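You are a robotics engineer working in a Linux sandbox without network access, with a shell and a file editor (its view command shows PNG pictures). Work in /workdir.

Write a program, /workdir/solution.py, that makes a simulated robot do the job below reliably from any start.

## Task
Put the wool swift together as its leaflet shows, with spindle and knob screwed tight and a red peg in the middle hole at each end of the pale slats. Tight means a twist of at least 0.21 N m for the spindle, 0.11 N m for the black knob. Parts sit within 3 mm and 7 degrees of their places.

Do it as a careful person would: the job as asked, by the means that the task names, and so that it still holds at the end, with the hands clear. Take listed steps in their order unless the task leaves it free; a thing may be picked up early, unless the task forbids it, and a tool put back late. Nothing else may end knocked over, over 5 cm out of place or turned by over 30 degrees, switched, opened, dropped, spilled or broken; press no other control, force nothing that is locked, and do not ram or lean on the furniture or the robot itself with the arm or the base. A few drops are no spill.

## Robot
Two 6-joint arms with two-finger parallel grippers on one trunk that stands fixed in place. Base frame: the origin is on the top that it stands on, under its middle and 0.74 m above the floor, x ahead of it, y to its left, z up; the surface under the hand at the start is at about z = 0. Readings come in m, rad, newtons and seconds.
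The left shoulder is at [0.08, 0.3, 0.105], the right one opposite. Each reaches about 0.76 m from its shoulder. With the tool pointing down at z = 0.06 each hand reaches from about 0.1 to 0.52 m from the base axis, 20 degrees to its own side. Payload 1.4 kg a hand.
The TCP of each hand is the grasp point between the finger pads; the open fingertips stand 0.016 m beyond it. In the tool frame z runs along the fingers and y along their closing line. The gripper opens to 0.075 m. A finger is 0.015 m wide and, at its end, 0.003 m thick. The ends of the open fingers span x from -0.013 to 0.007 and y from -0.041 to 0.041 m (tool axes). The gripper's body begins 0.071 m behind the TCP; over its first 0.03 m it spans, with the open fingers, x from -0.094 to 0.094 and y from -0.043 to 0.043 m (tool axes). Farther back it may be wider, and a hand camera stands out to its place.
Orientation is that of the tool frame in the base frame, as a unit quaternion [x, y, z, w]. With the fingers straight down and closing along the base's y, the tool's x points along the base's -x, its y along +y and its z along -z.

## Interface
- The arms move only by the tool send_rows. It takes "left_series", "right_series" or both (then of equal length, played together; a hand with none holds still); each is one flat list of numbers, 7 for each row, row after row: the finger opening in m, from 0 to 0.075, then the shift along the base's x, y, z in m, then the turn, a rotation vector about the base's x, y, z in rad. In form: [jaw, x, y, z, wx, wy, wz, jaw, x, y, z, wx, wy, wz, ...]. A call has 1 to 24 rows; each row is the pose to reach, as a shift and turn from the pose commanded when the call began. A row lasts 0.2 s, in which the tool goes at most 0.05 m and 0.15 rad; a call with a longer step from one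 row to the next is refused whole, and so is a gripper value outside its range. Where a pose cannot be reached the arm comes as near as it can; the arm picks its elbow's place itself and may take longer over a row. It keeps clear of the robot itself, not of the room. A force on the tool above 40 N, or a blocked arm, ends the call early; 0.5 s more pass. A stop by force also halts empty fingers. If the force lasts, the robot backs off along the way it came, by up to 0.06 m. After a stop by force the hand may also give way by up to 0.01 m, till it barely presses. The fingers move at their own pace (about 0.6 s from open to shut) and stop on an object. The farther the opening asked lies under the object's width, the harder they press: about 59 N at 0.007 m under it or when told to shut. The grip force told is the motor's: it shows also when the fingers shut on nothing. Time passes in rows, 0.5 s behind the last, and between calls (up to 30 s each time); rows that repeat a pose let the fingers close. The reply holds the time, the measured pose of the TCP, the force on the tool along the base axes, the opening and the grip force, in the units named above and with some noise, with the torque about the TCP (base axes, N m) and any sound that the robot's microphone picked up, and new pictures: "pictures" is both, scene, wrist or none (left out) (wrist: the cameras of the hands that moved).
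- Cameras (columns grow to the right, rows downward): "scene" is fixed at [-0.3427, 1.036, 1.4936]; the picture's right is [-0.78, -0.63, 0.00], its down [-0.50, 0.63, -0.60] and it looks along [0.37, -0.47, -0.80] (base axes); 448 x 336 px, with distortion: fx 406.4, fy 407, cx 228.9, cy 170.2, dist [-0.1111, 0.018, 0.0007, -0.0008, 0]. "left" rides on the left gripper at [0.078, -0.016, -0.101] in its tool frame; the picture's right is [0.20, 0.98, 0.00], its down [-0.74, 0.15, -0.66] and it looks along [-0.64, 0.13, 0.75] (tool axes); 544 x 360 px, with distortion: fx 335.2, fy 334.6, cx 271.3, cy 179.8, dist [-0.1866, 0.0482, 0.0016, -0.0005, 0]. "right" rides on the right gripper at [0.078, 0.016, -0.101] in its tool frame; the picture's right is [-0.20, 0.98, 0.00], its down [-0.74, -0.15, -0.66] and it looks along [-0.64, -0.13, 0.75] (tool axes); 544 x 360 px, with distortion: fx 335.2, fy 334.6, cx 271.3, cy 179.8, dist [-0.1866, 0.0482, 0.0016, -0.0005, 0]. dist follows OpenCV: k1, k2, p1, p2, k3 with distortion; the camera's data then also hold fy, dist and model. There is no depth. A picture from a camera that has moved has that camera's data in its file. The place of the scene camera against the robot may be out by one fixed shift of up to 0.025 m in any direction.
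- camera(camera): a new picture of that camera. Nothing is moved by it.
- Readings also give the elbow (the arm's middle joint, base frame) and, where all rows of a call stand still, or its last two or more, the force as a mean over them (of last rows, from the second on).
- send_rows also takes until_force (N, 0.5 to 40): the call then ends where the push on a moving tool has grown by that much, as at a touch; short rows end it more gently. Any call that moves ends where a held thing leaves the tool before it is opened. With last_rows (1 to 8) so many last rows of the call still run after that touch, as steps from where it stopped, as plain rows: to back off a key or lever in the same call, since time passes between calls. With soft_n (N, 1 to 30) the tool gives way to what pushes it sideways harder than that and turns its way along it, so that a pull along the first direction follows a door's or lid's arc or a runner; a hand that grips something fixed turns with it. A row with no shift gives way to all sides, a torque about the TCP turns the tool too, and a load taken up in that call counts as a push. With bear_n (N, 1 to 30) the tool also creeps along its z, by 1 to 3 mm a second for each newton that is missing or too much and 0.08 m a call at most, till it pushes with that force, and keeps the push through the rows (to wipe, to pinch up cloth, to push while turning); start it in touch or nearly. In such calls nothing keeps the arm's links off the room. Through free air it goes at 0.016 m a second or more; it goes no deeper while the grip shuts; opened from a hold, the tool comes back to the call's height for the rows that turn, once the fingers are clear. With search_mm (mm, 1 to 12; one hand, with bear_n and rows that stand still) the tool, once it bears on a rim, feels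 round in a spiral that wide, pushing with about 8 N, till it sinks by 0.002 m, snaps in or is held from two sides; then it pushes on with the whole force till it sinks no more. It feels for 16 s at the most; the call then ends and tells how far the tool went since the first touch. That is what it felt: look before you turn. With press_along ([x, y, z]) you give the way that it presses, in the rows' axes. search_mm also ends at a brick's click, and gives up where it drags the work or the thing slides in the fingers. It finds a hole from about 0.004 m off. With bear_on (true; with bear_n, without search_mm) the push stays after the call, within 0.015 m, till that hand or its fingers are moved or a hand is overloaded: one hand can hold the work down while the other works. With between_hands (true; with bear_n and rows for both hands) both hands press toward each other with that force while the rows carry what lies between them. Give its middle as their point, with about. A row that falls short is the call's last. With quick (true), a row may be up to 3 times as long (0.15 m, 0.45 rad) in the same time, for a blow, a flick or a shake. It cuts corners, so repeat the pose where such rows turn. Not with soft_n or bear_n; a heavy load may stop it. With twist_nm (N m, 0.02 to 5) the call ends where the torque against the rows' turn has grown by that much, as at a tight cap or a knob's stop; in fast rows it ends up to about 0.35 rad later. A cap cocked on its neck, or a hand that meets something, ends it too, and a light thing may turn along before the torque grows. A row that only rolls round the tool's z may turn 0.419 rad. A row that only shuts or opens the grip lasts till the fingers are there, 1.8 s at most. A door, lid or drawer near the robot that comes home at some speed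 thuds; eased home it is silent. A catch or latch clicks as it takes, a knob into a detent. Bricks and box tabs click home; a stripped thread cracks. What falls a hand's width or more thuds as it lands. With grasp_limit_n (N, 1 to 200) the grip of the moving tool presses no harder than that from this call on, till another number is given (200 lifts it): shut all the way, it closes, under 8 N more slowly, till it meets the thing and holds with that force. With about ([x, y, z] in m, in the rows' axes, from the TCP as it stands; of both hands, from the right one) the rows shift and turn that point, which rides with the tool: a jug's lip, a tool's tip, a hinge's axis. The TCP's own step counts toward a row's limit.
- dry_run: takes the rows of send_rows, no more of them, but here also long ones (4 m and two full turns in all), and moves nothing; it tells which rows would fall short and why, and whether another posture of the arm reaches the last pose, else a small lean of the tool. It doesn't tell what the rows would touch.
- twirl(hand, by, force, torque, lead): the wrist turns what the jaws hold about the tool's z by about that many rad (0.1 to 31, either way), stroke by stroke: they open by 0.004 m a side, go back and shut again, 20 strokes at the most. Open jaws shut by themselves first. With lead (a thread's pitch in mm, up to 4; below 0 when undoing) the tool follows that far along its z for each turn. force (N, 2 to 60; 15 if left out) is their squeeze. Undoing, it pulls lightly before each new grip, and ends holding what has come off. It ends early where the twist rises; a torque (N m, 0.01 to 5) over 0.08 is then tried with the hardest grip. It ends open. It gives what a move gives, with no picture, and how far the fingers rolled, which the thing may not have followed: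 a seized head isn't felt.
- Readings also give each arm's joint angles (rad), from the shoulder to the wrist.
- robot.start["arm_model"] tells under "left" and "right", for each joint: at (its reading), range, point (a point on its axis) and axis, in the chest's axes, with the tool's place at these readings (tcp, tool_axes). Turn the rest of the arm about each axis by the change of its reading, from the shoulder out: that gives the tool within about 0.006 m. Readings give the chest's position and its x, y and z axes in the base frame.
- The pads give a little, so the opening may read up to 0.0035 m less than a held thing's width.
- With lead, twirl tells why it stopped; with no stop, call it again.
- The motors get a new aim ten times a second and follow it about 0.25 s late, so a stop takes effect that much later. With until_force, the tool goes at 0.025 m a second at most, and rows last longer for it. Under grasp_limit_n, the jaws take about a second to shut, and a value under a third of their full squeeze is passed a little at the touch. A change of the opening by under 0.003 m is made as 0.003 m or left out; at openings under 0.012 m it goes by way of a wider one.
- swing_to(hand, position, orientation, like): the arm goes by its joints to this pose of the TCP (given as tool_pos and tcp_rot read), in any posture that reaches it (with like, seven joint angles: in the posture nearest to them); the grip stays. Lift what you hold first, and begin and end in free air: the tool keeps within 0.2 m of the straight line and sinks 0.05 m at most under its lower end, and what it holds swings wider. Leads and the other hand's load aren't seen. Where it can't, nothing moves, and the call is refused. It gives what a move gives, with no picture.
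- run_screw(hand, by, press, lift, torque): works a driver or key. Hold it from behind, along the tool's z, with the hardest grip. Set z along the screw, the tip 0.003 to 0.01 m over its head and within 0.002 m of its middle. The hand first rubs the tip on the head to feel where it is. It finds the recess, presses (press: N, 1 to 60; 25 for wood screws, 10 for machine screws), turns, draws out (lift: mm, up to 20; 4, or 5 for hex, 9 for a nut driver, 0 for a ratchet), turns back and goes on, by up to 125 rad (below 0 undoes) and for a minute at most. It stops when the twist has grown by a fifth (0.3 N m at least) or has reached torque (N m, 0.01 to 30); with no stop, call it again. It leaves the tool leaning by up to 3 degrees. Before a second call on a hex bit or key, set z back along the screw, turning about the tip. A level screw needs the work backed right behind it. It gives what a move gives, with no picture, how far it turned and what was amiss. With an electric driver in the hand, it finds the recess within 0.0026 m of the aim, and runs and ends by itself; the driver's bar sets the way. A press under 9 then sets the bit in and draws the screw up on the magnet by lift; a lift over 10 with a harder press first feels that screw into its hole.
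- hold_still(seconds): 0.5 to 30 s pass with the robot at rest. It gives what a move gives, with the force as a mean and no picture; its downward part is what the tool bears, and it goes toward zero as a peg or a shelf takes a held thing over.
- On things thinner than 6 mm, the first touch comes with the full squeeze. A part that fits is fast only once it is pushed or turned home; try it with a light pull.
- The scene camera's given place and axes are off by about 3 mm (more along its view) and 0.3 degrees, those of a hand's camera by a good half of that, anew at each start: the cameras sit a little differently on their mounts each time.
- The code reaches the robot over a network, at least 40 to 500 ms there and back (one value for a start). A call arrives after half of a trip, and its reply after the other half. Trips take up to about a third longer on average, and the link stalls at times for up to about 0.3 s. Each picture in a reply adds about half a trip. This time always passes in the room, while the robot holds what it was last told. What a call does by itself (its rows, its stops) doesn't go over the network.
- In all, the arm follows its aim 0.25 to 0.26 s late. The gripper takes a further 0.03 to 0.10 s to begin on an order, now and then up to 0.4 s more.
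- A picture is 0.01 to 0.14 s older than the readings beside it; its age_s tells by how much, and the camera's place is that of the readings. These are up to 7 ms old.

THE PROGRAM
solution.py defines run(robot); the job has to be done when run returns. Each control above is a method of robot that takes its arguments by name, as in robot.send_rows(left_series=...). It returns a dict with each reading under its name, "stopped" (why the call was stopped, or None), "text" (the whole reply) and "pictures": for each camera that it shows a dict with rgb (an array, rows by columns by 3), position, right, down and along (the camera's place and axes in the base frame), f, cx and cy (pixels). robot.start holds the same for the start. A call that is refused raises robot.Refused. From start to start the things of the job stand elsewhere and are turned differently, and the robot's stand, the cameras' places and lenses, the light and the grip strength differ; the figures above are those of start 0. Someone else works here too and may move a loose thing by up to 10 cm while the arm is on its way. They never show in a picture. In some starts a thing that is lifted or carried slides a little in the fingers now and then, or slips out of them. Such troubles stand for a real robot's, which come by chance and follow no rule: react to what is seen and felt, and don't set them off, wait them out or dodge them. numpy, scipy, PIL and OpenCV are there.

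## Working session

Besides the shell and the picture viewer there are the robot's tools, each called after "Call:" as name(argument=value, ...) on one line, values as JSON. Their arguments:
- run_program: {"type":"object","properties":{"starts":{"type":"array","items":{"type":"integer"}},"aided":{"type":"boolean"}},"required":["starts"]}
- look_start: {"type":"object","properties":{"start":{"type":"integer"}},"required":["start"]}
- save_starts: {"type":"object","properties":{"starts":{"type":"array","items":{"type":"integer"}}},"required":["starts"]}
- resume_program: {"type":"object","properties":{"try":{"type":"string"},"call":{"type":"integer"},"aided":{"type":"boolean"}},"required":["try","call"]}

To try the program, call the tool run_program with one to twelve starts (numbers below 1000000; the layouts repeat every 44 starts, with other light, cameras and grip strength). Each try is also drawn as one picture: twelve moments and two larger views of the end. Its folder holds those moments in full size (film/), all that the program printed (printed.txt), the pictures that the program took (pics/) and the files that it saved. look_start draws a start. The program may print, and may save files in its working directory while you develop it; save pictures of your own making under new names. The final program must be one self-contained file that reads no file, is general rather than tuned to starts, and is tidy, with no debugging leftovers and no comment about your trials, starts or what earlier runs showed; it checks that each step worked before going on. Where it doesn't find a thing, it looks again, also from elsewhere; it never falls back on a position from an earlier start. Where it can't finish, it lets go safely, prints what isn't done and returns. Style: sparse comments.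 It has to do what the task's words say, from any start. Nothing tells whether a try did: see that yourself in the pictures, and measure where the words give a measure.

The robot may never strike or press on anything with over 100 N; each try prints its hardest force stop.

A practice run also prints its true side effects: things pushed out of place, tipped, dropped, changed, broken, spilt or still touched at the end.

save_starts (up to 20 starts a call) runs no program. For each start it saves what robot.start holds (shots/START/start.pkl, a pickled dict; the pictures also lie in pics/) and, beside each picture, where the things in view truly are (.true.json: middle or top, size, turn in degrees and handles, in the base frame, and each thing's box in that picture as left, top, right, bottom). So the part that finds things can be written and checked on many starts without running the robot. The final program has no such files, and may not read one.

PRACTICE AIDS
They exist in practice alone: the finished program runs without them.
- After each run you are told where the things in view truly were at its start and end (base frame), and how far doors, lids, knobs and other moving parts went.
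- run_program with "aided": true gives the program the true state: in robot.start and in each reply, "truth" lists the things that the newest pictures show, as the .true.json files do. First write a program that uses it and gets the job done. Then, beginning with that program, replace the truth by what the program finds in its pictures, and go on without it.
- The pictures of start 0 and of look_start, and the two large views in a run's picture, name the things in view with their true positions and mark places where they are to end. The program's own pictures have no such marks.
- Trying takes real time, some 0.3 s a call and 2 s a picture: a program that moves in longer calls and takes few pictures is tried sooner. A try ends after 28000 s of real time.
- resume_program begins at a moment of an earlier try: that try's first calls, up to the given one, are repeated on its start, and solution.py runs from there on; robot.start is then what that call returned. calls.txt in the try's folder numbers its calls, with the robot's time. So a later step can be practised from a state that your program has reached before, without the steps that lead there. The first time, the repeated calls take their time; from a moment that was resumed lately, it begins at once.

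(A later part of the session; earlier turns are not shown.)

```bash
cd /workdir && ls && ls src dev tmp runs && cat src/01_math.py src/02_kin.py
```

```text
dev
pics
runs
shots
solution.py
src
start0
tmp
dev:
base0.py
vis0.py

runs:
002_start1
005_start1
006_start0
007_start1
008_start1
008_start2
009_start1
010_start11
010_start16
010_start20
010_start21
010_start25
010_start27
010_start3
010_start38
010_start40
010_start9

src:
01_math.py
02_kin.py

tmp:
a.png
b.png
ba.py
cal1.py
crop.py
dims.py
errmod.py
kin0.py
lay.py
mont.py
stiff.py
sv.py
"""Assembles the wool swift. Lengths are in m, poses are 4 x 4 matrices in the base frame."""
import itertools

import cv2
import numpy as np
from numpy.linalg import norm
from scipy.spatial import ConvexHull
from scipy.spatial.transform import Rotation

X, Y, Z = np.eye(3)
MM = 0.001
DEG = np.pi / 180


class Trouble(Exception):
    """A step could not be done as planned."""


# ---------------------------------------------------------------- geometry

def turn(v):
    return cv2.Rodrigues(np.array(v, float))[0]


def rotvec(R):
    return Rotation.from_matrix(R).as_rotvec()


def pose(p=(0, 0, 0), R=np.eye(3)):
    T = np.eye(4)
    T[:3, :3], T[:3, 3] = R, p
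    return T


def flat(x, y, yaw=0.0, z=0.0):
    return pose((x, y, z), turn(Z * yaw))


def inv(T):
    return pose(-T[:3, :3].T @ T[:3, 3], T[:3, :3].T)


def apply(T, P):
    return np.asarray(P) @ T[:3, :3].T + T[:3, 3]


def twist(v):
    return pose(v[:3], turn(v[3:]))


def untwist(T):
    return np.r_[T[:3, 3], rotvec(T[:3, :3])]


def adjoint(T):
    A = np.zeros((6, 6))
    A[:3, :3] = A[3:, 3:] = T[:3, :3]
    A[:3, 3:] = np.cross(T[:3, 3], T[:3, :3].T).T
    return A


def raised(T, dz):
    return pose(Z * dz) @ T


def heading(T, axis=0):
    return np.arctan2(T[1, axis], T[0, axis])


def wrap(a, period=2 * np.pi):
    return (a + period / 2) % period - period / 2


def unit(v):
    return v / (norm(v, axis=-1, keepdims=True) + 1e-12)


def between(a, b):
    """The shortest rotation that takes direction a to b."""
    w = np.cross(a, b)
    return turn(unit(w) * np.arctan2(norm(w), a @ b))


def spread(shift, angle):
    """Standard deviations of a pose, given in mm and degrees."""
    return np.r_[np.ones(3) * shift * MM, np.ones(3) * angle * DEG]


# ---------------------------------------------------------------- arm kinematics
# Joints: azimuth, shoulder, elbow, wrist pitch, wrist swing, roll. All zero is the
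# upper arm upright, the forearm level and the tool pointing down.

SIDES = {"left": 1, "right": -1}
AXES = np.array([Z, Y, Y, Y, X, Z])
LINKS = np.array([(0.02, 0, 0.045), (0, 0, 0.264), (0.245, 0, 0.06), (0, 0, -0.074),
                  (0, 0, 0), (-0.044, 0, -0.1663)])
DOWN = np.diag([-1.0, 1, -1])
LOW = np.array([-2.58, -1.535, -1.535, -3.106, -1.535, -2.059])
HIGH = np.array([2.58, 2.059, 1.483, -0.035, 1.535, 2.059])


def foot(side):
    return np.array([0.06, 0.3 * side, 0.06])


def frames(side, q):
    """The frames before each joint and of the tool, for one or many postures."""
    q = np.asarray(q)
    F = np.zeros(q.shape[:-1] + (7, 4, 4))
    F[..., 0, :, :] = pose(foot(side))
    for i in range(6):
        K = np.cross(np.eye(3), AXES[i])
        a = q[..., i, None, None]
        R = F[..., i, :3, :3] @ (np.eye(3) + np.sin(a) * K + (1 - np.cos(a)) * (K @ K))
        F[..., i + 1, :3, :3] = R @ DOWN if i == 5 else R
        F[..., i + 1, :3, 3] = F[..., i, :3, 3] + R @ LINKS[i]
    F[..., 3, 3] = 1
    return F


def forward(side, q):
    return frames(side, q)[..., 6, :, :]


def inverse(side, T):
    """The posture for one or many tool poses; not a number where there is none."""
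    R = T[..., :3, :3] @ DOWN
    w = T[..., :3, 3] - R @ LINKS[5] - foot(side)
    azimuth = np.arctan2(w[..., 1], w[..., 0])
    c, s = np.cos(azimuth)[..., None], np.sin(azimuth)[..., None]
    ahead, across = c * R[..., 0, :] + s * R[..., 1, :], c * R[..., 1, :] - s * R[..., 0, :]
    pitch = np.arctan2(ahead[..., 2], R[..., 2, 2])
    r = np.hypot(w[..., 0], w[..., 1]) - 0.02 + 0.074 * np.sin(pitch)
    z = w[..., 2] - 0.045 + 0.074 * np.cos(pitch)
    d, upper, fore = np.hypot(r, z), 0.264, norm(LINKS[2])
    with np.errstate(invalid="ignore"):
        shoulder = np.arctan2(r, z) - np.arccos((d * d + upper ** 2 - fore ** 2) / (2 * d * upper))
    slope = np.arctan2(r - upper * np.sin(shoulder), z - upper * np.cos(shoulder))
    slope = slope - np.arctan2(0.245, 0.06)
    return np.stack([azimuth, shoulder, slope - shoulder, pitch - slope,
                     -np.arcsin(np.clip(across[..., 2], -1, 1)),
                     np.arctan2(across[..., 0], across[..., 1])], -1)


def leeway(q):
    """How far the nearest joint is from its end."""
    return np.nan_to_num(np.minimum(q - LOW, HIGH - q), nan=-9).min(-1)


def jacobian(side, q, point):
    """Motion of a point on the tool, and its turn, for each joint."""
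    F = frames(side, q)[:6]
    axes = np.einsum("nij,nj->ni", F[:, :3, :3], AXES)
    return np.c_[np.cross(axes, point - F[:, :3, 3]), axes].T


def downward(yaw, pitch=0.0):
    """Tool axes: closing across the heading yaw, the fingers leaning along it by pitch."""
    return turn(Z * yaw) @ turn(-Y * pitch) @ DOWN
```

```bash
cd /workdir && cat dev/base0.py dev/vis0.py && cat solution.py && cat tmp/lay.py tmp/mont.py tmp/crop.py
```

```text
import numpy as np, cv2, pickle, time
from scipy.spatial.transform import Rotation as Rot
np.set_printoptions(precision=4,suppress=True,linewidth=150)
def rv(v): return Rot.from_rotvec(v).as_matrix()
def logr(R): return Rot.from_matrix(R).as_rotvec()
def rx(a): c,s=np.cos(a),np.sin(a); return np.array([[1,0,0],[0,c,-s],[0,s,c]])
def ry(a): c,s=np.cos(a),np.sin(a); return np.array([[c,0,s],[0,1,0],[-s,0,c]])
def rz(a): c,s=np.cos(a),np.sin(a); return np.array([[c,-s,0],[s,c,0],[0,0,1]])
DOWN=np.diag([-1.,1,-1])
def down(yaw=0.0, pitch=0.0): return rz(yaw)@ry(-pitch)@DOWN
SIDE={'left':1,'right':-1}
# angles: azimuth, shoulder, elbow, wrist pitch, wrist swing, roll
def fk(h,q):
    R=rz(q[0]); p=np.array([0.06,0.3*SIDE[h],0.105])+R@[0.02,0,0]
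    R=R@ry(q[1]); p=p+R@[0,0,0.264]
    R=R@ry(q[2]); p=p+R@[0.245,0,0.06]
    R=R@ry(q[3]); p=p+R@[0,0,-0.074]
    R=R@rx(q[4])@rz(q[5])@DOWN
    return p+R@[0.044,0,0.1663],R
def angles(h,j):
    s=SIDE[h]; return np.array([-s*j[0],j[1],j[3]-np.pi/2,j[4]-np.pi/2,s*(j[5]-np.pi/2),s*j[6]])
LO=np.array([-2.58,-1.535,-1.535,-3.106,-1.535,-2.059]); HI=np.array([2.58,2.059,1.483,-0.035,1.535,2.059])
def ik(h,p,R):
    w=p-R@[0.044,0,0.1663]-[0.06,0.3*SIDE[h],0.105]
    a=np.arctan2(w[1],w[0]); M=rz(-a)@R@DOWN
    t=np.arctan2(M[0,2],M[2,2]); sw=-np.arcsin(np.clip(M[1,2],-1,1)); ro=np.arctan2(M[1,0],M[1,1])
    r=np.hypot(w[0],w[1])-0.02+0.074*np.sin(t); z=w[2]+0.074*np.cos(t)
    d=np.hypot(r,z); L=np.hypot(0.245,0.06)
    c=(d*d+0.264**2-L*L)/(2*d*0.264)
    if abs(c)>1: return None
    s=np.arctan2(r,z)-np.arccos(c)
    f=np.arctan2(r-0.264*np.sin(s),z-0.264*np.cos(s))-np.arctan2(0.245,0.06)
    return np.array([a,s,f-s,t-f,sw,ro])
def margin(q): return -9 if q is None else min((q-LO).min(),(HI-q).min())
CAM={h:np.array([0.078,-0.016*SIDE[h],-0.101]) for h in SIDE}

class H:
    def __init__(s, robot):
        s.robot=robot; s.r=robot.start; s.log=[('start',{},robot.start)]
        s.jaw={'left':0.075,'right':0.075}
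        s.cmd={h:s.pose(h) for h in SIDE}
    def pose(s,h):
        return np.array(s.r[h+'_tool_pos']), Rot.from_quat(s.r[h+'_tcp_rot']).as_matrix()
    def q(s,h): return angles(h,s.r[h+'_joint angles'])
    def call(s,name,**k):
        r=getattr(s.robot,name)(**k)
        if 'left_tool_pos' in r: s.r=r
        s.log.append((name,k,r))
        return r
    def path(s,h,poses,jaw=None,**k):
        if jaw is not None: s.jaw[h]=jaw
        for i in range(0,len(poses),20):
            p0,R0=s.cmd[h]; rows=[]
            for p,R in poses[i:i+20]: rows+=[s.jaw[h],*(p-p0),*logr(R@R0.T)]
            r=s.call('send_rows',**{h+'_series':[float(x) for x in rows]},**k)
            s.cmd[h]=(p,R)
            if r['stopped'] or 'out of reach' in r['text']:
                print('  !!',s.extra()); s.cmd[h]=s.pose(h); break
        return r
    def extra(s):
        return [l for l in s.r['text'].split('\n') if not l.startswith(('left_','right_','chest','time_s','left joints allow','right joints allow'))]
    def line(s,h,p,R=None,step=0.04,hold=0,**k):
        p0,R0=s.cmd[h]; R=R0 if R is None else R; p=np.array(p,float); w=logr(R@R0.T)
        n=max(1,int(np.ceil(max(np.linalg.norm(p-p0)/step,np.linalg.norm(w)/0.13))))
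        return s.path(h,[(p0+(p-p0)*i/n,rv(w*i/n)@R0) for i in list(range(1,n+1))+[n]*hold],**k)
    def joints(s,h,p,R,**k):
        q0=ik(h,*s.cmd[h]); q1=ik(h,np.array(p,float),R)
        if margin(q1)<0: print('unreachable',p,q1); return None
        for n in range(1,100):
            P=[fk(h,q0+(q1-q0)*i/n) for i in range(n+1)]
            if all(np.linalg.norm(a[0]-b[0])<0.045 and np.linalg.norm(logr(a[1]@b[1].T))<0.14 for a,b in zip(P,P[1:])): break
        return s.path(h,P[1:],**k)
    def err(s,h):
        p,R=s.pose(h); return np.round((p-s.cmd[h][0])*1000,1),np.round(np.degrees(logr(R@s.cmd[h][1].T)),2)
    def look(s,h,t,yaw,pitch,dist,off=0.35,**k):
        R=down(yaw,pitch); d=np.array([-np.sin(off),0.12*SIDE[h],np.cos(off)]); d/=np.linalg.norm(d)
        p=np.array(t)-R@(CAM[h]+d*dist)
        if s.joints(h,p,R,**k) is not None:
            print('look',h,p,s.err(h)); return s.pic(h)
    def pic(s,c):
        return s.call('camera',camera=c)['pictures'][c]
    def save(s,n='log.pkl'):
        pickle.dump(s.log,open(n,'wb'))
import numpy as np, cv2
from scipy.spatial import ConvexHull
from base0 import *
def pose(p=(0,0,0),R=np.eye(3)):
    T=np.eye(4); T[:3,:3]=R; T[:3,3]=p; return T
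def inv(T): return pose(-T[:3,:3].T@T[:3,3],T[:3,:3].T)
def apply(T,P): return np.asarray(P)@T[:3,:3].T+T[:3,3]
def twist(v): return pose(v[:3],rv(v[3:]))
def untwist(T): return np.r_[T[:3,3],logr(T[:3,:3])]
X,Y,Z=np.eye(3)
def hull(P): 
    return np.unique(np.round(ConvexHull(P).equations,6),axis=0)
class Shape:
    def __init__(s): s.rows=[]; s.solids=[]
    def line(s,a,b,n1,n2,tag=0,crease=True,step=0.003):
        a,b=np.array(a,float),np.array(b,float); L=np.linalg.norm(b-a); n=max(1,round(L/step))
        for t in (np.arange(n)+.5)/n: s.rows.append([*(a+(b-a)*t),*((b-a)/L),*n1,*n2,crease,tag])
    def ring(s,x,z,r,up,tag,side=False,step=0.002):
        n=max(16,round(2*np.pi*r/step))
        for a in np.arange(n)*2*np.pi/n:
            u=np.array([np.cos(a),np.sin(a),0])
            s.rows.append([*(u*r+[x,0,z]),*np.cross(Z,u),*(Z*up),*(u if side else Z*up),1,tag])
    def done(s):
        A=np.array(s.rows); s.P,s.T,s.N1,s.N2=A[:,0:3],A[:,3:6],A[:,6:9],A[:,9:12]; s.crease=A[:,12]>0; s.tag=A[:,13].astype(int); return s
def slat(L,up,holes,notch=0.0175,rh=0.005,rc=0.005):
    s=Shape(); h=L/2; w=0.017; H=0.018
    pr=[(-h,0),(h,0),(h,H),(notch,H),(notch,H/2),(-notch,H/2),(-notch,H),(-h,H)]
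    if not up: pr=[(x,H-z) for x,z in pr[::-1]]
    pr=np.array([(x,0,z) for x,z in pr]); d=np.roll(pr,-1,0)-pr; N=np.cross(d,Y); N/=np.linalg.norm(N,axis=1)[:,None]
    N=-N if N[0]@(pr[0]-[0,0,H/2])<0 else N
    for i in range(8):
        for y in (-1,1): s.line(pr[i]+Y*w*y,pr[i]+d[i]+Y*w*y,N[i],Y*y,tag=1 if abs(pr[i][0])==notch and d[i][2] else 0)
        if abs(pr[i][2]-H/2)>1e-6: s.line(pr[i]-Y*w,pr[i]+Y*w,N[i-1],N[i],tag=1 if abs(pr[i][0])==notch else 0)
    s.ring(0,H/2 if up else H,rc,1,2)
    for k,x in enumerate(holes):
        for sg in (-1,1): s.ring(x*sg,H,rh,1,3+k)
    for x0,x1,z0,z1 in ((-h,-notch,0,H),(notch,h,0,H),(-notch,notch,*((0,H/2) if up else (H/2,H)))):
        s.solids.append(hull([(x,y,z) for x in (x0,x1) for y in (-w,w) for z in (z0,z1)]))
    return s.done()
def fingers(gap):
    out=[]
    for sg in (-1,1):
        for pts in ([(7,0,17),(-3,0,17),(7,3,17),(7,7.5,-11),(-29,0,-11),(7,0,-11),(-29,5,-11)],
                    [(7,7.5,-11),(-29,0,-11),(7,0,-11),(-29,5,-11),(7,24,-45),(7,25,-70),(7,0,-70),(-65,0,-62),(-65,15,-62),(-65,0,-70)]):
            P=np.array(pts)/1000.; P[:,1]=sg*(P[:,1]+gap/2); out.append(hull(P))
    out.append(hull([(x,y,z) for x in (-0.09,0.008) for y in (-0.065,0.065) for z in (-0.061,-0.09)]))
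    return out
def hidden(solids,eye,P,slack=0.0007):
    out=np.zeros(len(P),bool); D=P-eye; L=np.linalg.norm(D,axis=1)
    for E in solids:
        a=E[:,:3]@eye+E[:,3]; b=D@E[:,:3].T
        with np.errstate(divide='ignore',invalid='ignore'): t=-a/b
        t0=np.where(b<0,t,0).max(1); t1=np.where(b>=0,t,1).min(1)
        out|=(np.minimum(t1,1)-np.maximum(t0,0))*L>slack
    return out
def moved(solids,T):
    Ti=inv(T); return [E@Ti for E in solids]
class View:
    def __init__(s,c):
        s.rgb=c['rgb']; s.f=np.array([c['f'],c['fy']]); s.c=np.array([c['cx'],c['cy']]); s.k=np.array(c['dist'])
        u,_,vt=np.linalg.svd(np.array([c['right'],c['down'],c['along']]).T)
        s.T=pose(c['position'],u@vt); s.img=s.rgb.astype(np.float32); s.h,s.w=s.rgb.shape[:2]
    def px(s,P):
        z=np.maximum(P[...,2],1e-4); x=P[...,0]/z; y=P[...,1]/z; r=np.minimum(x*x+y*y,3); k=s.k
        g=1+r*(k[0]+r*(k[1]+r*k[4]))
        return np.stack([x*g+2*k[2]*x*y+k[3]*(r+2*x*x),y*g+k[2]*(r+2*y*y)+2*k[3]*x*y],-1)*s.f+s.c
    def jac(s,P):
        u=s.px(P); return u,np.stack([(s.px(P+e*1e-6)-u)*1e6 for e in np.eye(3)],-1)
    def inside(s,u,m=3): return (u[...,0]>m)&(u[...,0]<s.w-1-m)&(u[...,1]>m)&(u[...,1]<s.h-1-m)
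    def sample(s,im,u):
        return cv2.remap(im,u[...,0].astype(np.float32),u[...,1].astype(np.float32),cv2.INTER_CUBIC,borderMode=cv2.BORDER_REPLICATE)
def visible(v,sh,T,solids=()):
    eye=inv(T)[:3,3]; D=eye-sh.P; D/=np.linalg.norm(D,axis=1)[:,None]
    a=(D*sh.N1).sum(1); b=(D*sh.N2).sum(1)
    ok=np.where(sh.crease,(a>0.05)|(b>0.05),a*b<0); P=apply(T,sh.P)
    ok&=(P[:,2]>0.03)&v.inside(v.px(P))
    i=np.flatnonzero(ok)
    i=i[~hidden(sh.solids,eye,sh.P[i])]
    i=i[~hidden(solids,np.zeros(3),P[i],0)]
    return i,(a*b<0)[i]
def normals(v,sh,T,i):
    P=apply(T,sh.P[i]); u,J=v.jac(P); t=np.einsum('nij,nj->ni',J,sh.T[i]@T[:3,:3].T); t/=np.linalg.norm(t,axis=1)[:,None]+1e-9
    return P,u,J,np.c_[-t[:,1],t[:,0]]
def edges(v,u,n,rad):
    s=np.arange(-rad-1,rad+1.01,0.5); t=np.c_[n[:,1],-n[:,0]]
    pr=sum(v.sample(v.img,u[:,None]+n[:,None]*s[None,:,None]+t[:,None]*o) for o in (-1,0,1))/3
    g=np.linalg.norm(pr[:,2:]-pr[:,:-2],axis=2); s=s[1:-1]
    m=g[:,1:-1]; peak=(m>=g[:,:-2])&(m>g[:,2:])
    k=np.argmax(peak*np.minimum(m,40+m*.1)*np.exp(-(s[1:-1]/rad)**2*.7),1)+1; r=np.arange(len(u))
    a,b,c=g[r,k-1],g[r,k],g[r,k+1]
    return s[k]+0.25*(a-c)/np.minimum(a-2*b+c,-1e-6),b*peak[r,k-1]
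def fit(v,sh,T,solids=(),rads=(6,4,3,2,2,2),prior=(0.01,0.05)):
    T0=T; W=np.diag(np.repeat(1/np.array(prior)**2,3))
    for rad in rads:
        i,sil=visible(v,sh,T,solids)
        if len(i)<15: return None
        P,u,J,n=normals(v,sh,T,i); d,g=edges(v,u,n,rad)
        a=np.einsum('ni,nij->nj',n,J)@T[:3,:3]; A=np.c_[a,np.cross(sh.P[i],a)]
        w0=np.clip((g-4)/25,0,1); x=np.zeros(6); e0=untwist(inv(T0)@T)
        for c in (rad*1.5,rad,rad*.6,rad*.4,rad*.4):
            w=w0*np.clip(1-((d-A@x)/c)**2,0,1)**2
            Hs=A.T@(A*w[:,None])
            x=np.linalg.solve(Hs+W,A.T@(w*d)-W@e0)
        T=T@twist(x)
    r=d-A@x
    return dict(T=T,H=Hs,i=i,r=r,w=w,g=g,u=u,n=n,frac=w.sum()/len(i),rms=np.sqrt((w*r*r).sum()/w.sum()),A=A,sil=sil)
def coarse(v,sh,T,solids,R=40):
    im=cv2.GaussianBlur(v.img,(0,0),1.2); gx=cv2.Sobel(im,-1,1,0)/8; gy=cv2.Sobel(im,-1,0,1)/8
    maps=[]
    for a in np.arange(8)*np.pi/8:
        m=np.linalg.norm(gx*np.cos(a)+gy*np.sin(a),axis=2); o=np.linalg.norm(-gx*np.sin(a)+gy*np.cos(a),axis=2)
        maps.append(np.pad(cv2.GaussianBlur(cv2.dilate(np.clip((m-o)/8,0,1).astype(np.float32),np.ones((3,3))),(0,0),1),R+1))
    best=(0,)
    for yaw in np.radians(np.arange(-6,6.1,1.5)):
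      for sc in (0.96,1,1.04):
        T1=T@pose(R=rz(yaw)); T1[:3,3]*=sc; i,_=visible(v,sh,T1,solids); i=i[::2]
        if len(i)<15: continue
        P,u,J,n=normals(v,sh,T1,i); k=np.round(np.arctan2(n[:,1],n[:,0])/np.pi*8).astype(int)%8
        S=sum(maps[kk][y+1:y+2*R+2,x+1:x+2*R+2] for kk,(x,y) in zip(k,np.round(u).astype(int)))/len(i)
        y,x=np.unravel_index(S.argmax(),S.shape)
        if S.max()>best[0]:
            B=np.concatenate([J@np.array([np.cross(e,P) for e in np.eye(3)]).transpose(1,2,0)]).reshape(-1,3)
            w=np.linalg.lstsq(B,np.tile([x-R,y-R],len(P)),rcond=None)[0]
            best=(S.max(),pose(R=rv(w))@T1)
    return best
def draw(v,fits,scale=2):
    im=cv2.resize(v.rgb[...,::-1].copy(),None,fx=scale,fy=scale,interpolation=cv2.INTER_CUBIC)
    for f in fits:
        for u,w in zip(f['u'],f['w']): cv2.circle(im,tuple(np.round(((u+.5)*scale-.5)*8).astype(int)),6,(0,255,0) if w>.2 else (0,0,255),-1,cv2.LINE_AA,3)
    return im
"""Assembles the wool swift. Lengths are in m, poses are 4 x 4 matrices in the base frame."""
import itertools

import cv2
import numpy as np
from numpy.linalg import norm
from scipy.spatial import ConvexHull
from scipy.spatial.transform import Rotation

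X, Y, Z = np.eye(3)
MM = 0.001
DEG = np.pi / 180


class Trouble(Exception):
    """A step could not be done as planned."""


# ---------------------------------------------------------------- geometry

def turn(v):
    return cv2.Rodrigues(np.array(v, float))[0]


def rotvec(R):
    return Rotation.from_matrix(R).as_rotvec()


def pose(p=(0, 0, 0), R=np.eye(3)):
    T = np.eye(4)
    T[:3, :3], T[:3, 3] = R, p
    return T


def flat(x, y, yaw=0.0, z=0.0):
    return pose((x, y, z), turn(Z * yaw))


def inv(T):
    return pose(-T[:3, :3].T @ T[:3, 3], T[:3, :3].T)


def apply(T, P):
    return np.asarray(P) @ T[:3, :3].T + T[:3, 3]


def twist(v):
    return pose(v[:3], turn(v[3:]))


def untwist(T):
    return np.r_[T[:3, 3], rotvec(T[:3, :3])]


def adjoint(T):
    A = np.zeros((6, 6))
    A[:3, :3] = A[3:, 3:] = T[:3, :3]
    A[:3, 3:] = np.cross(T[:3, 3], T[:3, :3].T).T
    return A


def raised(T, dz):
    return pose(Z * dz) @ T


def heading(T, axis=0):
    return np.arctan2(T[1, axis], T[0, axis])


def wrap(a, period=2 * np.pi):
    return (a + period / 2) % period - period / 2


def unit(v):
    return v / (norm(v, axis=-1, keepdims=True) + 1e-12)


def between(a, b):
    """The shortest rotation that takes direction a to b."""
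    w = np.cross(a, b)
    return turn(unit(w) * np.arctan2(norm(w), a @ b))


def spread(shift, angle):
    """Standard deviations of a pose, given in mm and degrees."""
    return np.r_[np.ones(3) * shift * MM, np.ones(3) * angle * DEG]


# ---------------------------------------------------------------- arm kinematics
# Joints: azimuth, shoulder, elbow, wrist pitch, wrist swing, roll. All zero is the
# upper arm upright, the forearm level and the tool pointing down.

SIDES = {"left": 1, "right": -1}
AXES = np.array([Z, Y, Y, Y, X, Z])
LINKS = np.array([(0.02, 0, 0.045), (0, 0, 0.264), (0.245, 0, 0.06), (0, 0, -0.074),
                  (0, 0, 0), (-0.044, 0, -0.1663)])
DOWN = np.diag([-1.0, 1, -1])
LOW = np.array([-2.58, -1.535, -1.535, -3.106, -1.535, -2.059])
HIGH = np.array([2.58, 2.059, 1.483, -0.035, 1.535, 2.059])


def foot(side):
    return np.array([0.06, 0.3 * side, 0.06])


def frames(side, q):
    """The frames before each joint and of the tool, for one or many postures."""
    q = np.asarray(q)
    F = np.zeros(q.shape[:-1] + (7, 4, 4))
    F[..., 0, :, :] = pose(foot(side))
    for i in range(6):
        K = np.cross(np.eye(3), AXES[i])
        a = q[..., i, None, None]
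        R = F[..., i, :3, :3] @ (np.eye(3) + np.sin(a) * K + (1 - np.cos(a)) * (K @ K))
        F[..., i + 1, :3, :3] = R @ DOWN if i == 5 else R
        F[..., i + 1, :3, 3] = F[..., i, :3, 3] + R @ LINKS[i]
    F[..., 3, 3] = 1
    return F


def forward(side, q):
    return frames(side, q)[..., 6, :, :]


def inverse(side, T):
    """The posture for one or many tool poses; not a number where there is none."""
    R = T[..., :3, :3] @ DOWN
    w = T[..., :3, 3] - R @ LINKS[5] - foot(side)
    azimuth = np.arctan2(w[..., 1], w[..., 0])
    c, s = np.cos(azimuth)[..., None], np.sin(azimuth)[..., None]
    ahead, across = c * R[..., 0, :] + s * R[..., 1, :], c * R[..., 1, :] - s * R[..., 0, :]
    pitch = np.arctan2(ahead[..., 2], R[..., 2, 2])
    r = np.hypot(w[..., 0], w[..., 1]) - 0.02 + 0.074 * np.sin(pitch)
    z = w[..., 2] - 0.045 + 0.074 * np.cos(pitch)
    d, upper, fore = np.hypot(r, z), 0.264, norm(LINKS[2])
    with np.errstate(invalid="ignore"):
        shoulder = np.arctan2(r, z) - np.arccos((d * d + upper ** 2 - fore ** 2) / (2 * d * upper))
    slope = np.arctan2(r - upper * np.sin(shoulder), z - upper * np.cos(shoulder))
    slope = slope - np.arctan2(0.245, 0.06)
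    return np.stack([azimuth, shoulder, slope - shoulder, pitch - slope,
                     -np.arcsin(np.clip(across[..., 2], -1, 1)),
                     np.arctan2(across[..., 0], across[..., 1])], -1)


def leeway(q):
    """How far the nearest joint is from its end."""
    return np.nan_to_num(np.minimum(q - LOW, HIGH - q), nan=-9).min(-1)


def jacobian(side, q, point):
    """Motion of a point on the tool, and its turn, for each joint."""
    F = frames(side, q)[:6]
    axes = np.einsum("nij,nj->ni", F[:, :3, :3], AXES)
    return np.c_[np.cross(axes, point - F[:, :3, 3]), axes].T


def downward(yaw, pitch=0.0):
    """Tool axes: closing across the heading yaw, the fingers leaning along it by pitch."""
    return turn(Z * yaw) @ turn(-Y * pitch) @ DOWN


import pickle
def run(robot):
    log=[]; r=robot.start
    def strip(r): return {k:({c:{a:b for a,b in p.items() if a!='rgb'} for c,p in v.items()} if k=='pictures' else v) for k,v in r.items()}
    log.append(('start',{},strip(r)))
    aim={h:pose(r[h+'_tool_pos'],Rotation.from_quat(r[h+'_tcp_rot']).as_matrix()) for h in SIDES}
    def go(goal,jaw):
        q0={h:inverse(SIDES[h],aim[h]) for h in goal}
        for n in range(1,60):
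            P={h:forward(SIDES[h],np.linspace(q0[h],goal[h],n+1)) for h in goal}
            if all(norm(a[:3,3]-b[:3,3])<0.048 and norm(rotvec(a[:3,:3]@b[:3,:3].T))<0.145 for p in P.values() for a,b in zip(p,p[1:])): break
        for i in range(1,n+1,24):
            k={h+'_series':[float(x) for T in P[h][i:i+24] for x in (jaw,*(T-aim[h])[:3,3],*rotvec(T[:3,:3]@aim[h][:3,:3].T))] for h in goal}
            r=robot.send_rows(**k); log.append(('send_rows',k,strip(r)))
            for h in goal: aim[h]=P[h][i:i+24][-1]
            if r['stopped'] or 'reach' in r['text']: print(r['text'])
    def pic(h):
        r=robot.camera(camera=h); log.append(('camera',{'camera':h},strip(r)))
    go({h:inverse(s,pose(aim[h][:3,3]+Z*0.035,downward(0,0.12))) for h,s in SIDES.items()},0.075)
    go({h:np.array([0,0.0,0.0,-0.15,0,0]) for h,s in SIDES.items()},0.075)
    for l,rr in ((65,40),(35,10),(5,-20),(-22,-55),(-45,-95)):
        go({h:np.array([a*DEG,-0.35,0.05,-0.1,-0.6*SIDES[h],1.57*SIDES[h]]) for h,a in (('left',l),('right',rr))},0.004)
        pic('left'); pic('right')
    pic('scene')
    pickle.dump(log,open('log.pkl','wb'))
import json,glob,os
def things(s):
    T={}
    for c in ('scene','left','right'):
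        for t in json.load(open(f'shots/{s}/pics/000_{c}.true.json'))['things']:
            T[(t['name'],tuple(t['centre']))]=t
    return list(T.values())
if __name__=='__main__':
    names=set()
    for s in sorted(int(x) for x in os.listdir('shots')):
        T=things(s)
        names|={(t['name'],tuple(t['size'])) for t in T}
        o=f'{s:2d} '
        for nm,ab in (('threaded base slat','B'),('dark cross slat','X'),('pale swift slat','P'),('spindle','S'),('bearing disc','D'),('black knob','K')):
            for t in T:
                if t['name']==nm:
                    c=t['centre']; o+=f" {ab}({c[0]*1000:.0f},{c[1]*1000:.0f}"+(f",{c[2]*1000:.0f}" if ab in 'S' else '')+(f" y{t['yaw']:.0f}" if ab in 'BXPS' else '')+(f" t{t['tilt']}" if t['tilt'] else '')+")"
        p=[t['centre'] for t in T if t['name']=='red peg']
        if p: o+=f" pegs{len(p)}({sum(a[0] for a in p)/len(p)*1000:.0f},{sum(a[1] for a in p)/len(p)*1000:.0f})"
        print(o)
    for n in sorted(names): print(n)
import sys,cv2,numpy as np
def mont(files,cols,scale=1,labels=None):
    ims=[cv2.imread(f) if isinstance(f,str) else f for f in files]
    ims=[cv2.resize(i,None,fx=scale,fy=scale,interpolation=cv2.INTER_CUBIC) if scale!=1 else i.copy() for i in ims]
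    h=max(i.shape[0] for i in ims); w=max(i.shape[1] for i in ims)
    rows=(len(ims)+cols-1)//cols
    M=np.zeros((rows*h,cols*w,3),np.uint8)
    for k,i in enumerate(ims):
        l=labels[k] if labels else (files[k][-22:] if isinstance(files[k],str) else str(k))
        cv2.putText(i,l,(3,14),0,0.45,(0,255,255),1)
        M[k//cols*h:k//cols*h+i.shape[0],k%cols*w:k%cols*w+i.shape[1]]=i
    return M
if __name__=='__main__':
    cv2.imwrite(sys.argv[1],mont(sys.argv[4:],int(sys.argv[2]),float(sys.argv[3])))
import sys,cv2,numpy as np
sys.path.insert(0,'/workdir/tmp')
from mont import mont
def crop(f,x0,y0,x1,y1,s,g=1.0):
    im=cv2.imread(f)[y0:y1,x0:x1]
    im=(255*(im/255.)**g).astype(np.uint8)
    return cv2.resize(im,None,fx=s,fy=s,interpolation=cv2.INTER_CUBIC)
```

```bash
cd /workdir && ls runs/010_start3/pics | head -40; f=$(ls runs/010_start3/pics/*.png | tail -11); python3 tmp/mont.py tmp/a.png 3 1 $f
```

```text
000_left.json
000_left.png
000_right.json
000_right.png
000_scene.json
000_scene.png
005_left.json
005_left.png
006_right.json
006_right.png
008_left.json
008_left.png
009_right.json
009_right.png
012_left.json
012_left.png
013_right.json
013_right.png
015_left.json
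015_left.png
016_right.json
016_right.png
019_left.json
019_left.png
020_right.json
020_right.png
021_scene.json
021_scene.png
```

View /workdir/tmp/a.png

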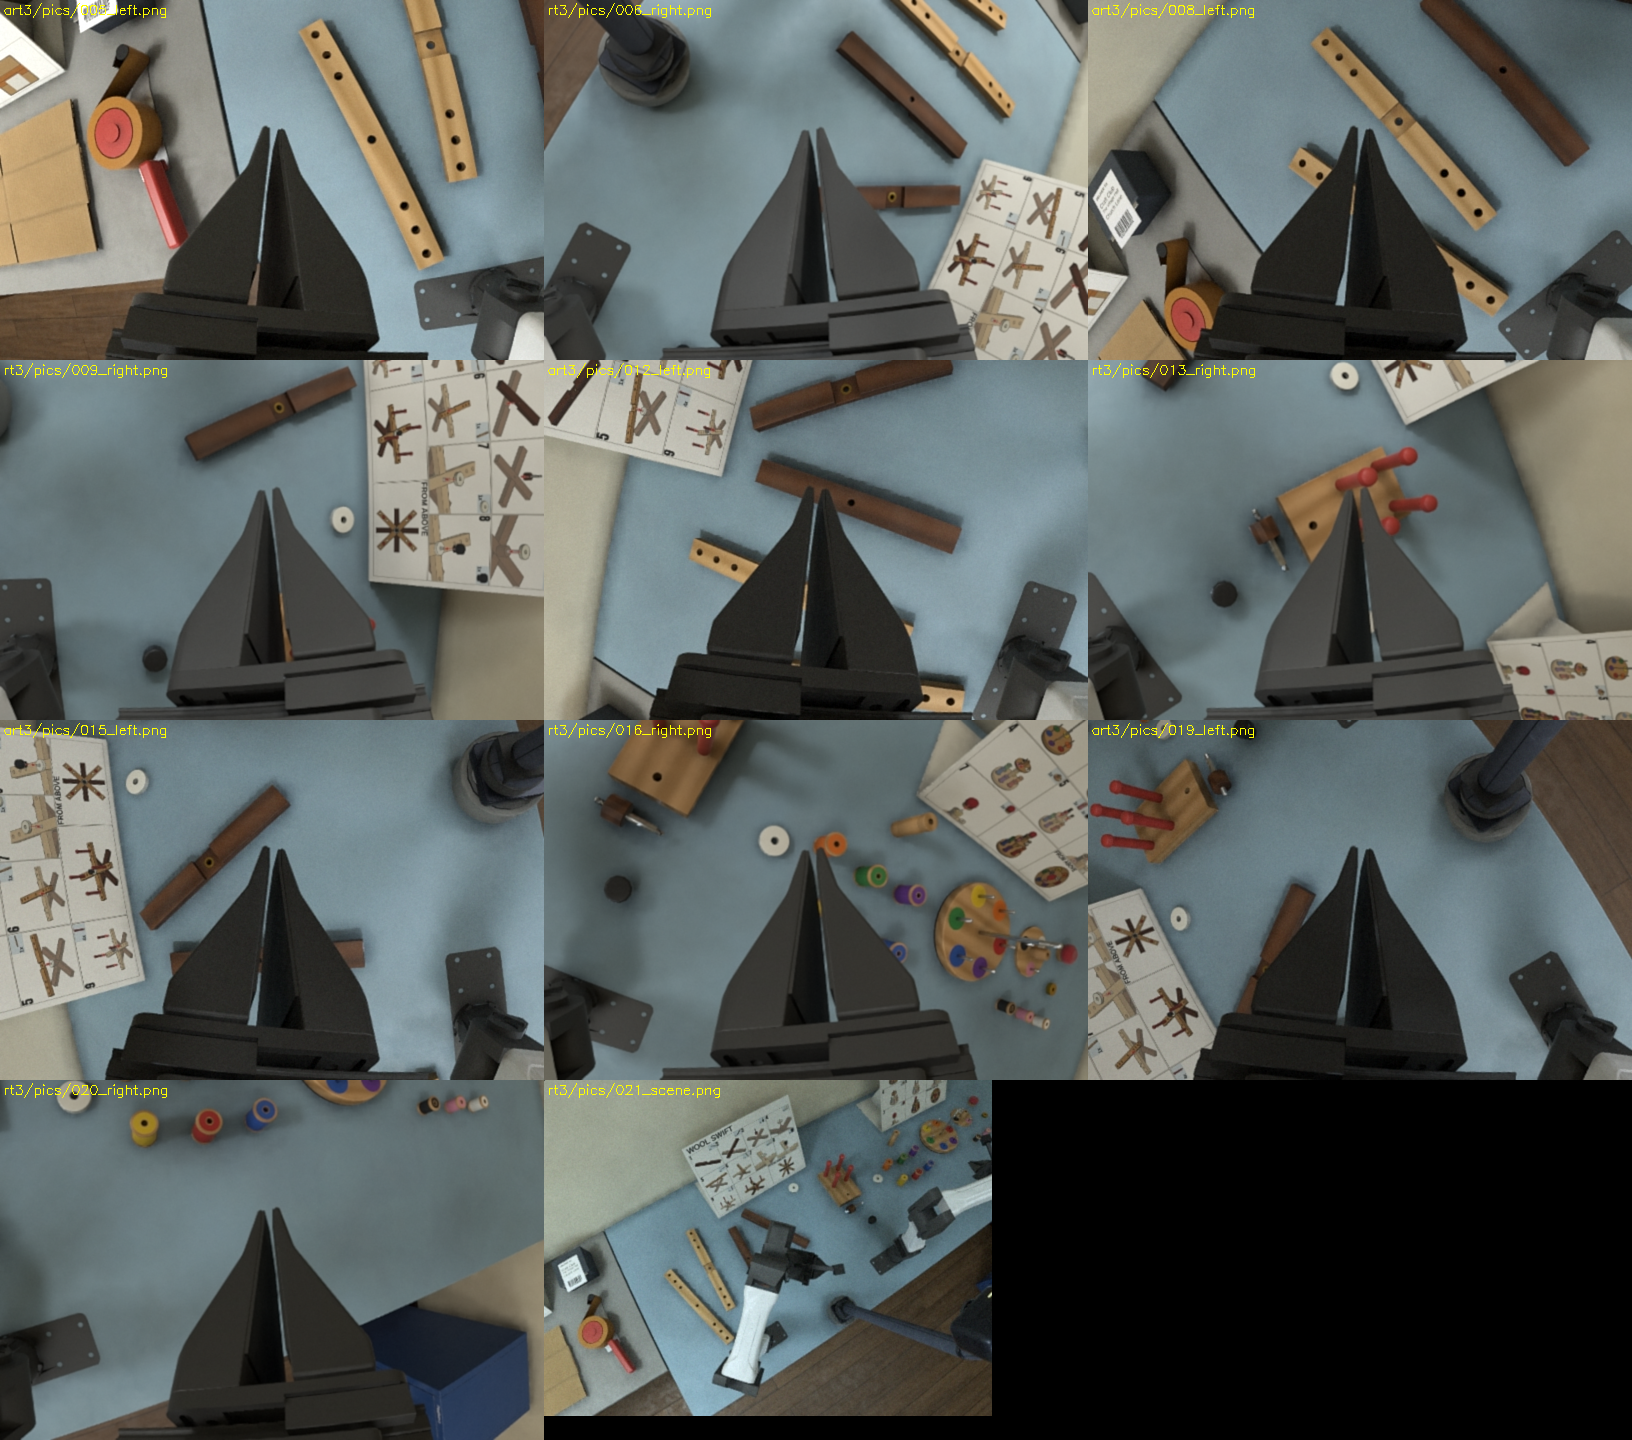

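```bash
cd /workdir && f=""; for s in 9 11 16 20 21 25 27 38 40; do f="$f runs/010_start$s/pics/008_left.png runs/010_start$s/pics/015_left.png runs/010_start$s/pics/013_right.png runs/010_start$s/pics/016_right.png"; done; python3 tmp/mont.py tmp/a.png 4 0.62 $f
```

```text
[ WARN:0@0.040] global loadsave.cpp:275 findDecoder imread_('runs/010_start9/pics/013_right.png'): can't open/read file: check file path/integrity
[ WARN:0@0.071] global loadsave.cpp:275 findDecoder imread_('runs/010_start11/pics/013_right.png'): can't open/read file: check file path/integrity
[ WARN:0@0.100] global loadsave.cpp:275 findDecoder imread_('runs/010_start16/pics/013_right.png'): can't open/read file: check file path/integrity
[ WARN:0@0.128] global loadsave.cpp:275 findDecoder imread_('runs/010_start20/pics/013_right.png'): can't open/read file: check file path/integrity
[ WARN:0@0.157] global loadsave.cpp:275 findDecoder imread_('runs/010_start21/pics/013_right.png'): can't open/read file: check file path/integrity
[ WARN:0@0.185] global loadsave.cpp:275 findDecoder imread_('runs/010_start25/pics/013_right.png'): can't open/read file: check file path/integrity
[ WARN:0@0.284] global loadsave.cpp:275 findDecoder imread_('runs/010_start40/pics/015_left.png'): can't open/read file: check file path/integrity
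[ WARN:0@0.284] global loadsave.cpp:275 findDecoder imread_('runs/010_start40/pics/013_right.png'): can't open/read file: check file path/integrity
[ WARN:0@0.284] global loadsave.cpp:275 findDecoder imread_('runs/010_start40/pics/016_right.png'): can't open/read file: check file path/integrity
Traceback (most recent call last):
  File "/workdir/tmp/mont.py", line 14, in <module>
    cv2.imwrite(sys.argv[1],mont(sys.argv[4:],int(sys.argv[2]),float(sys.argv[3])))
                            ~~~~^^^^^^^^^^^^^^^^^^^^^^^^^^^^^^^^^^^^^^^^^^^^^^^^^^
  File "/workdir/tmp/mont.py", line 4, in mont
    ims=[cv2.resize(i,None,fx=scale,fy=scale,interpolation=cv2.INTER_CUBIC) if scale!=1 else i.copy() for i in ims]
         ~~~~~~~~~~^^^^^^^^^^^^^^^^^^^^^^^^^^^^^^^^^^^^^^^^^^^^^^^^^^^^^^^^
cv2.error: OpenCV(4.12.0) /io/opencv/modules/imgproc/src/resize.cpp:4208: error: (-215:Assertion failed) !ssize.empty() in function 'resize'
```

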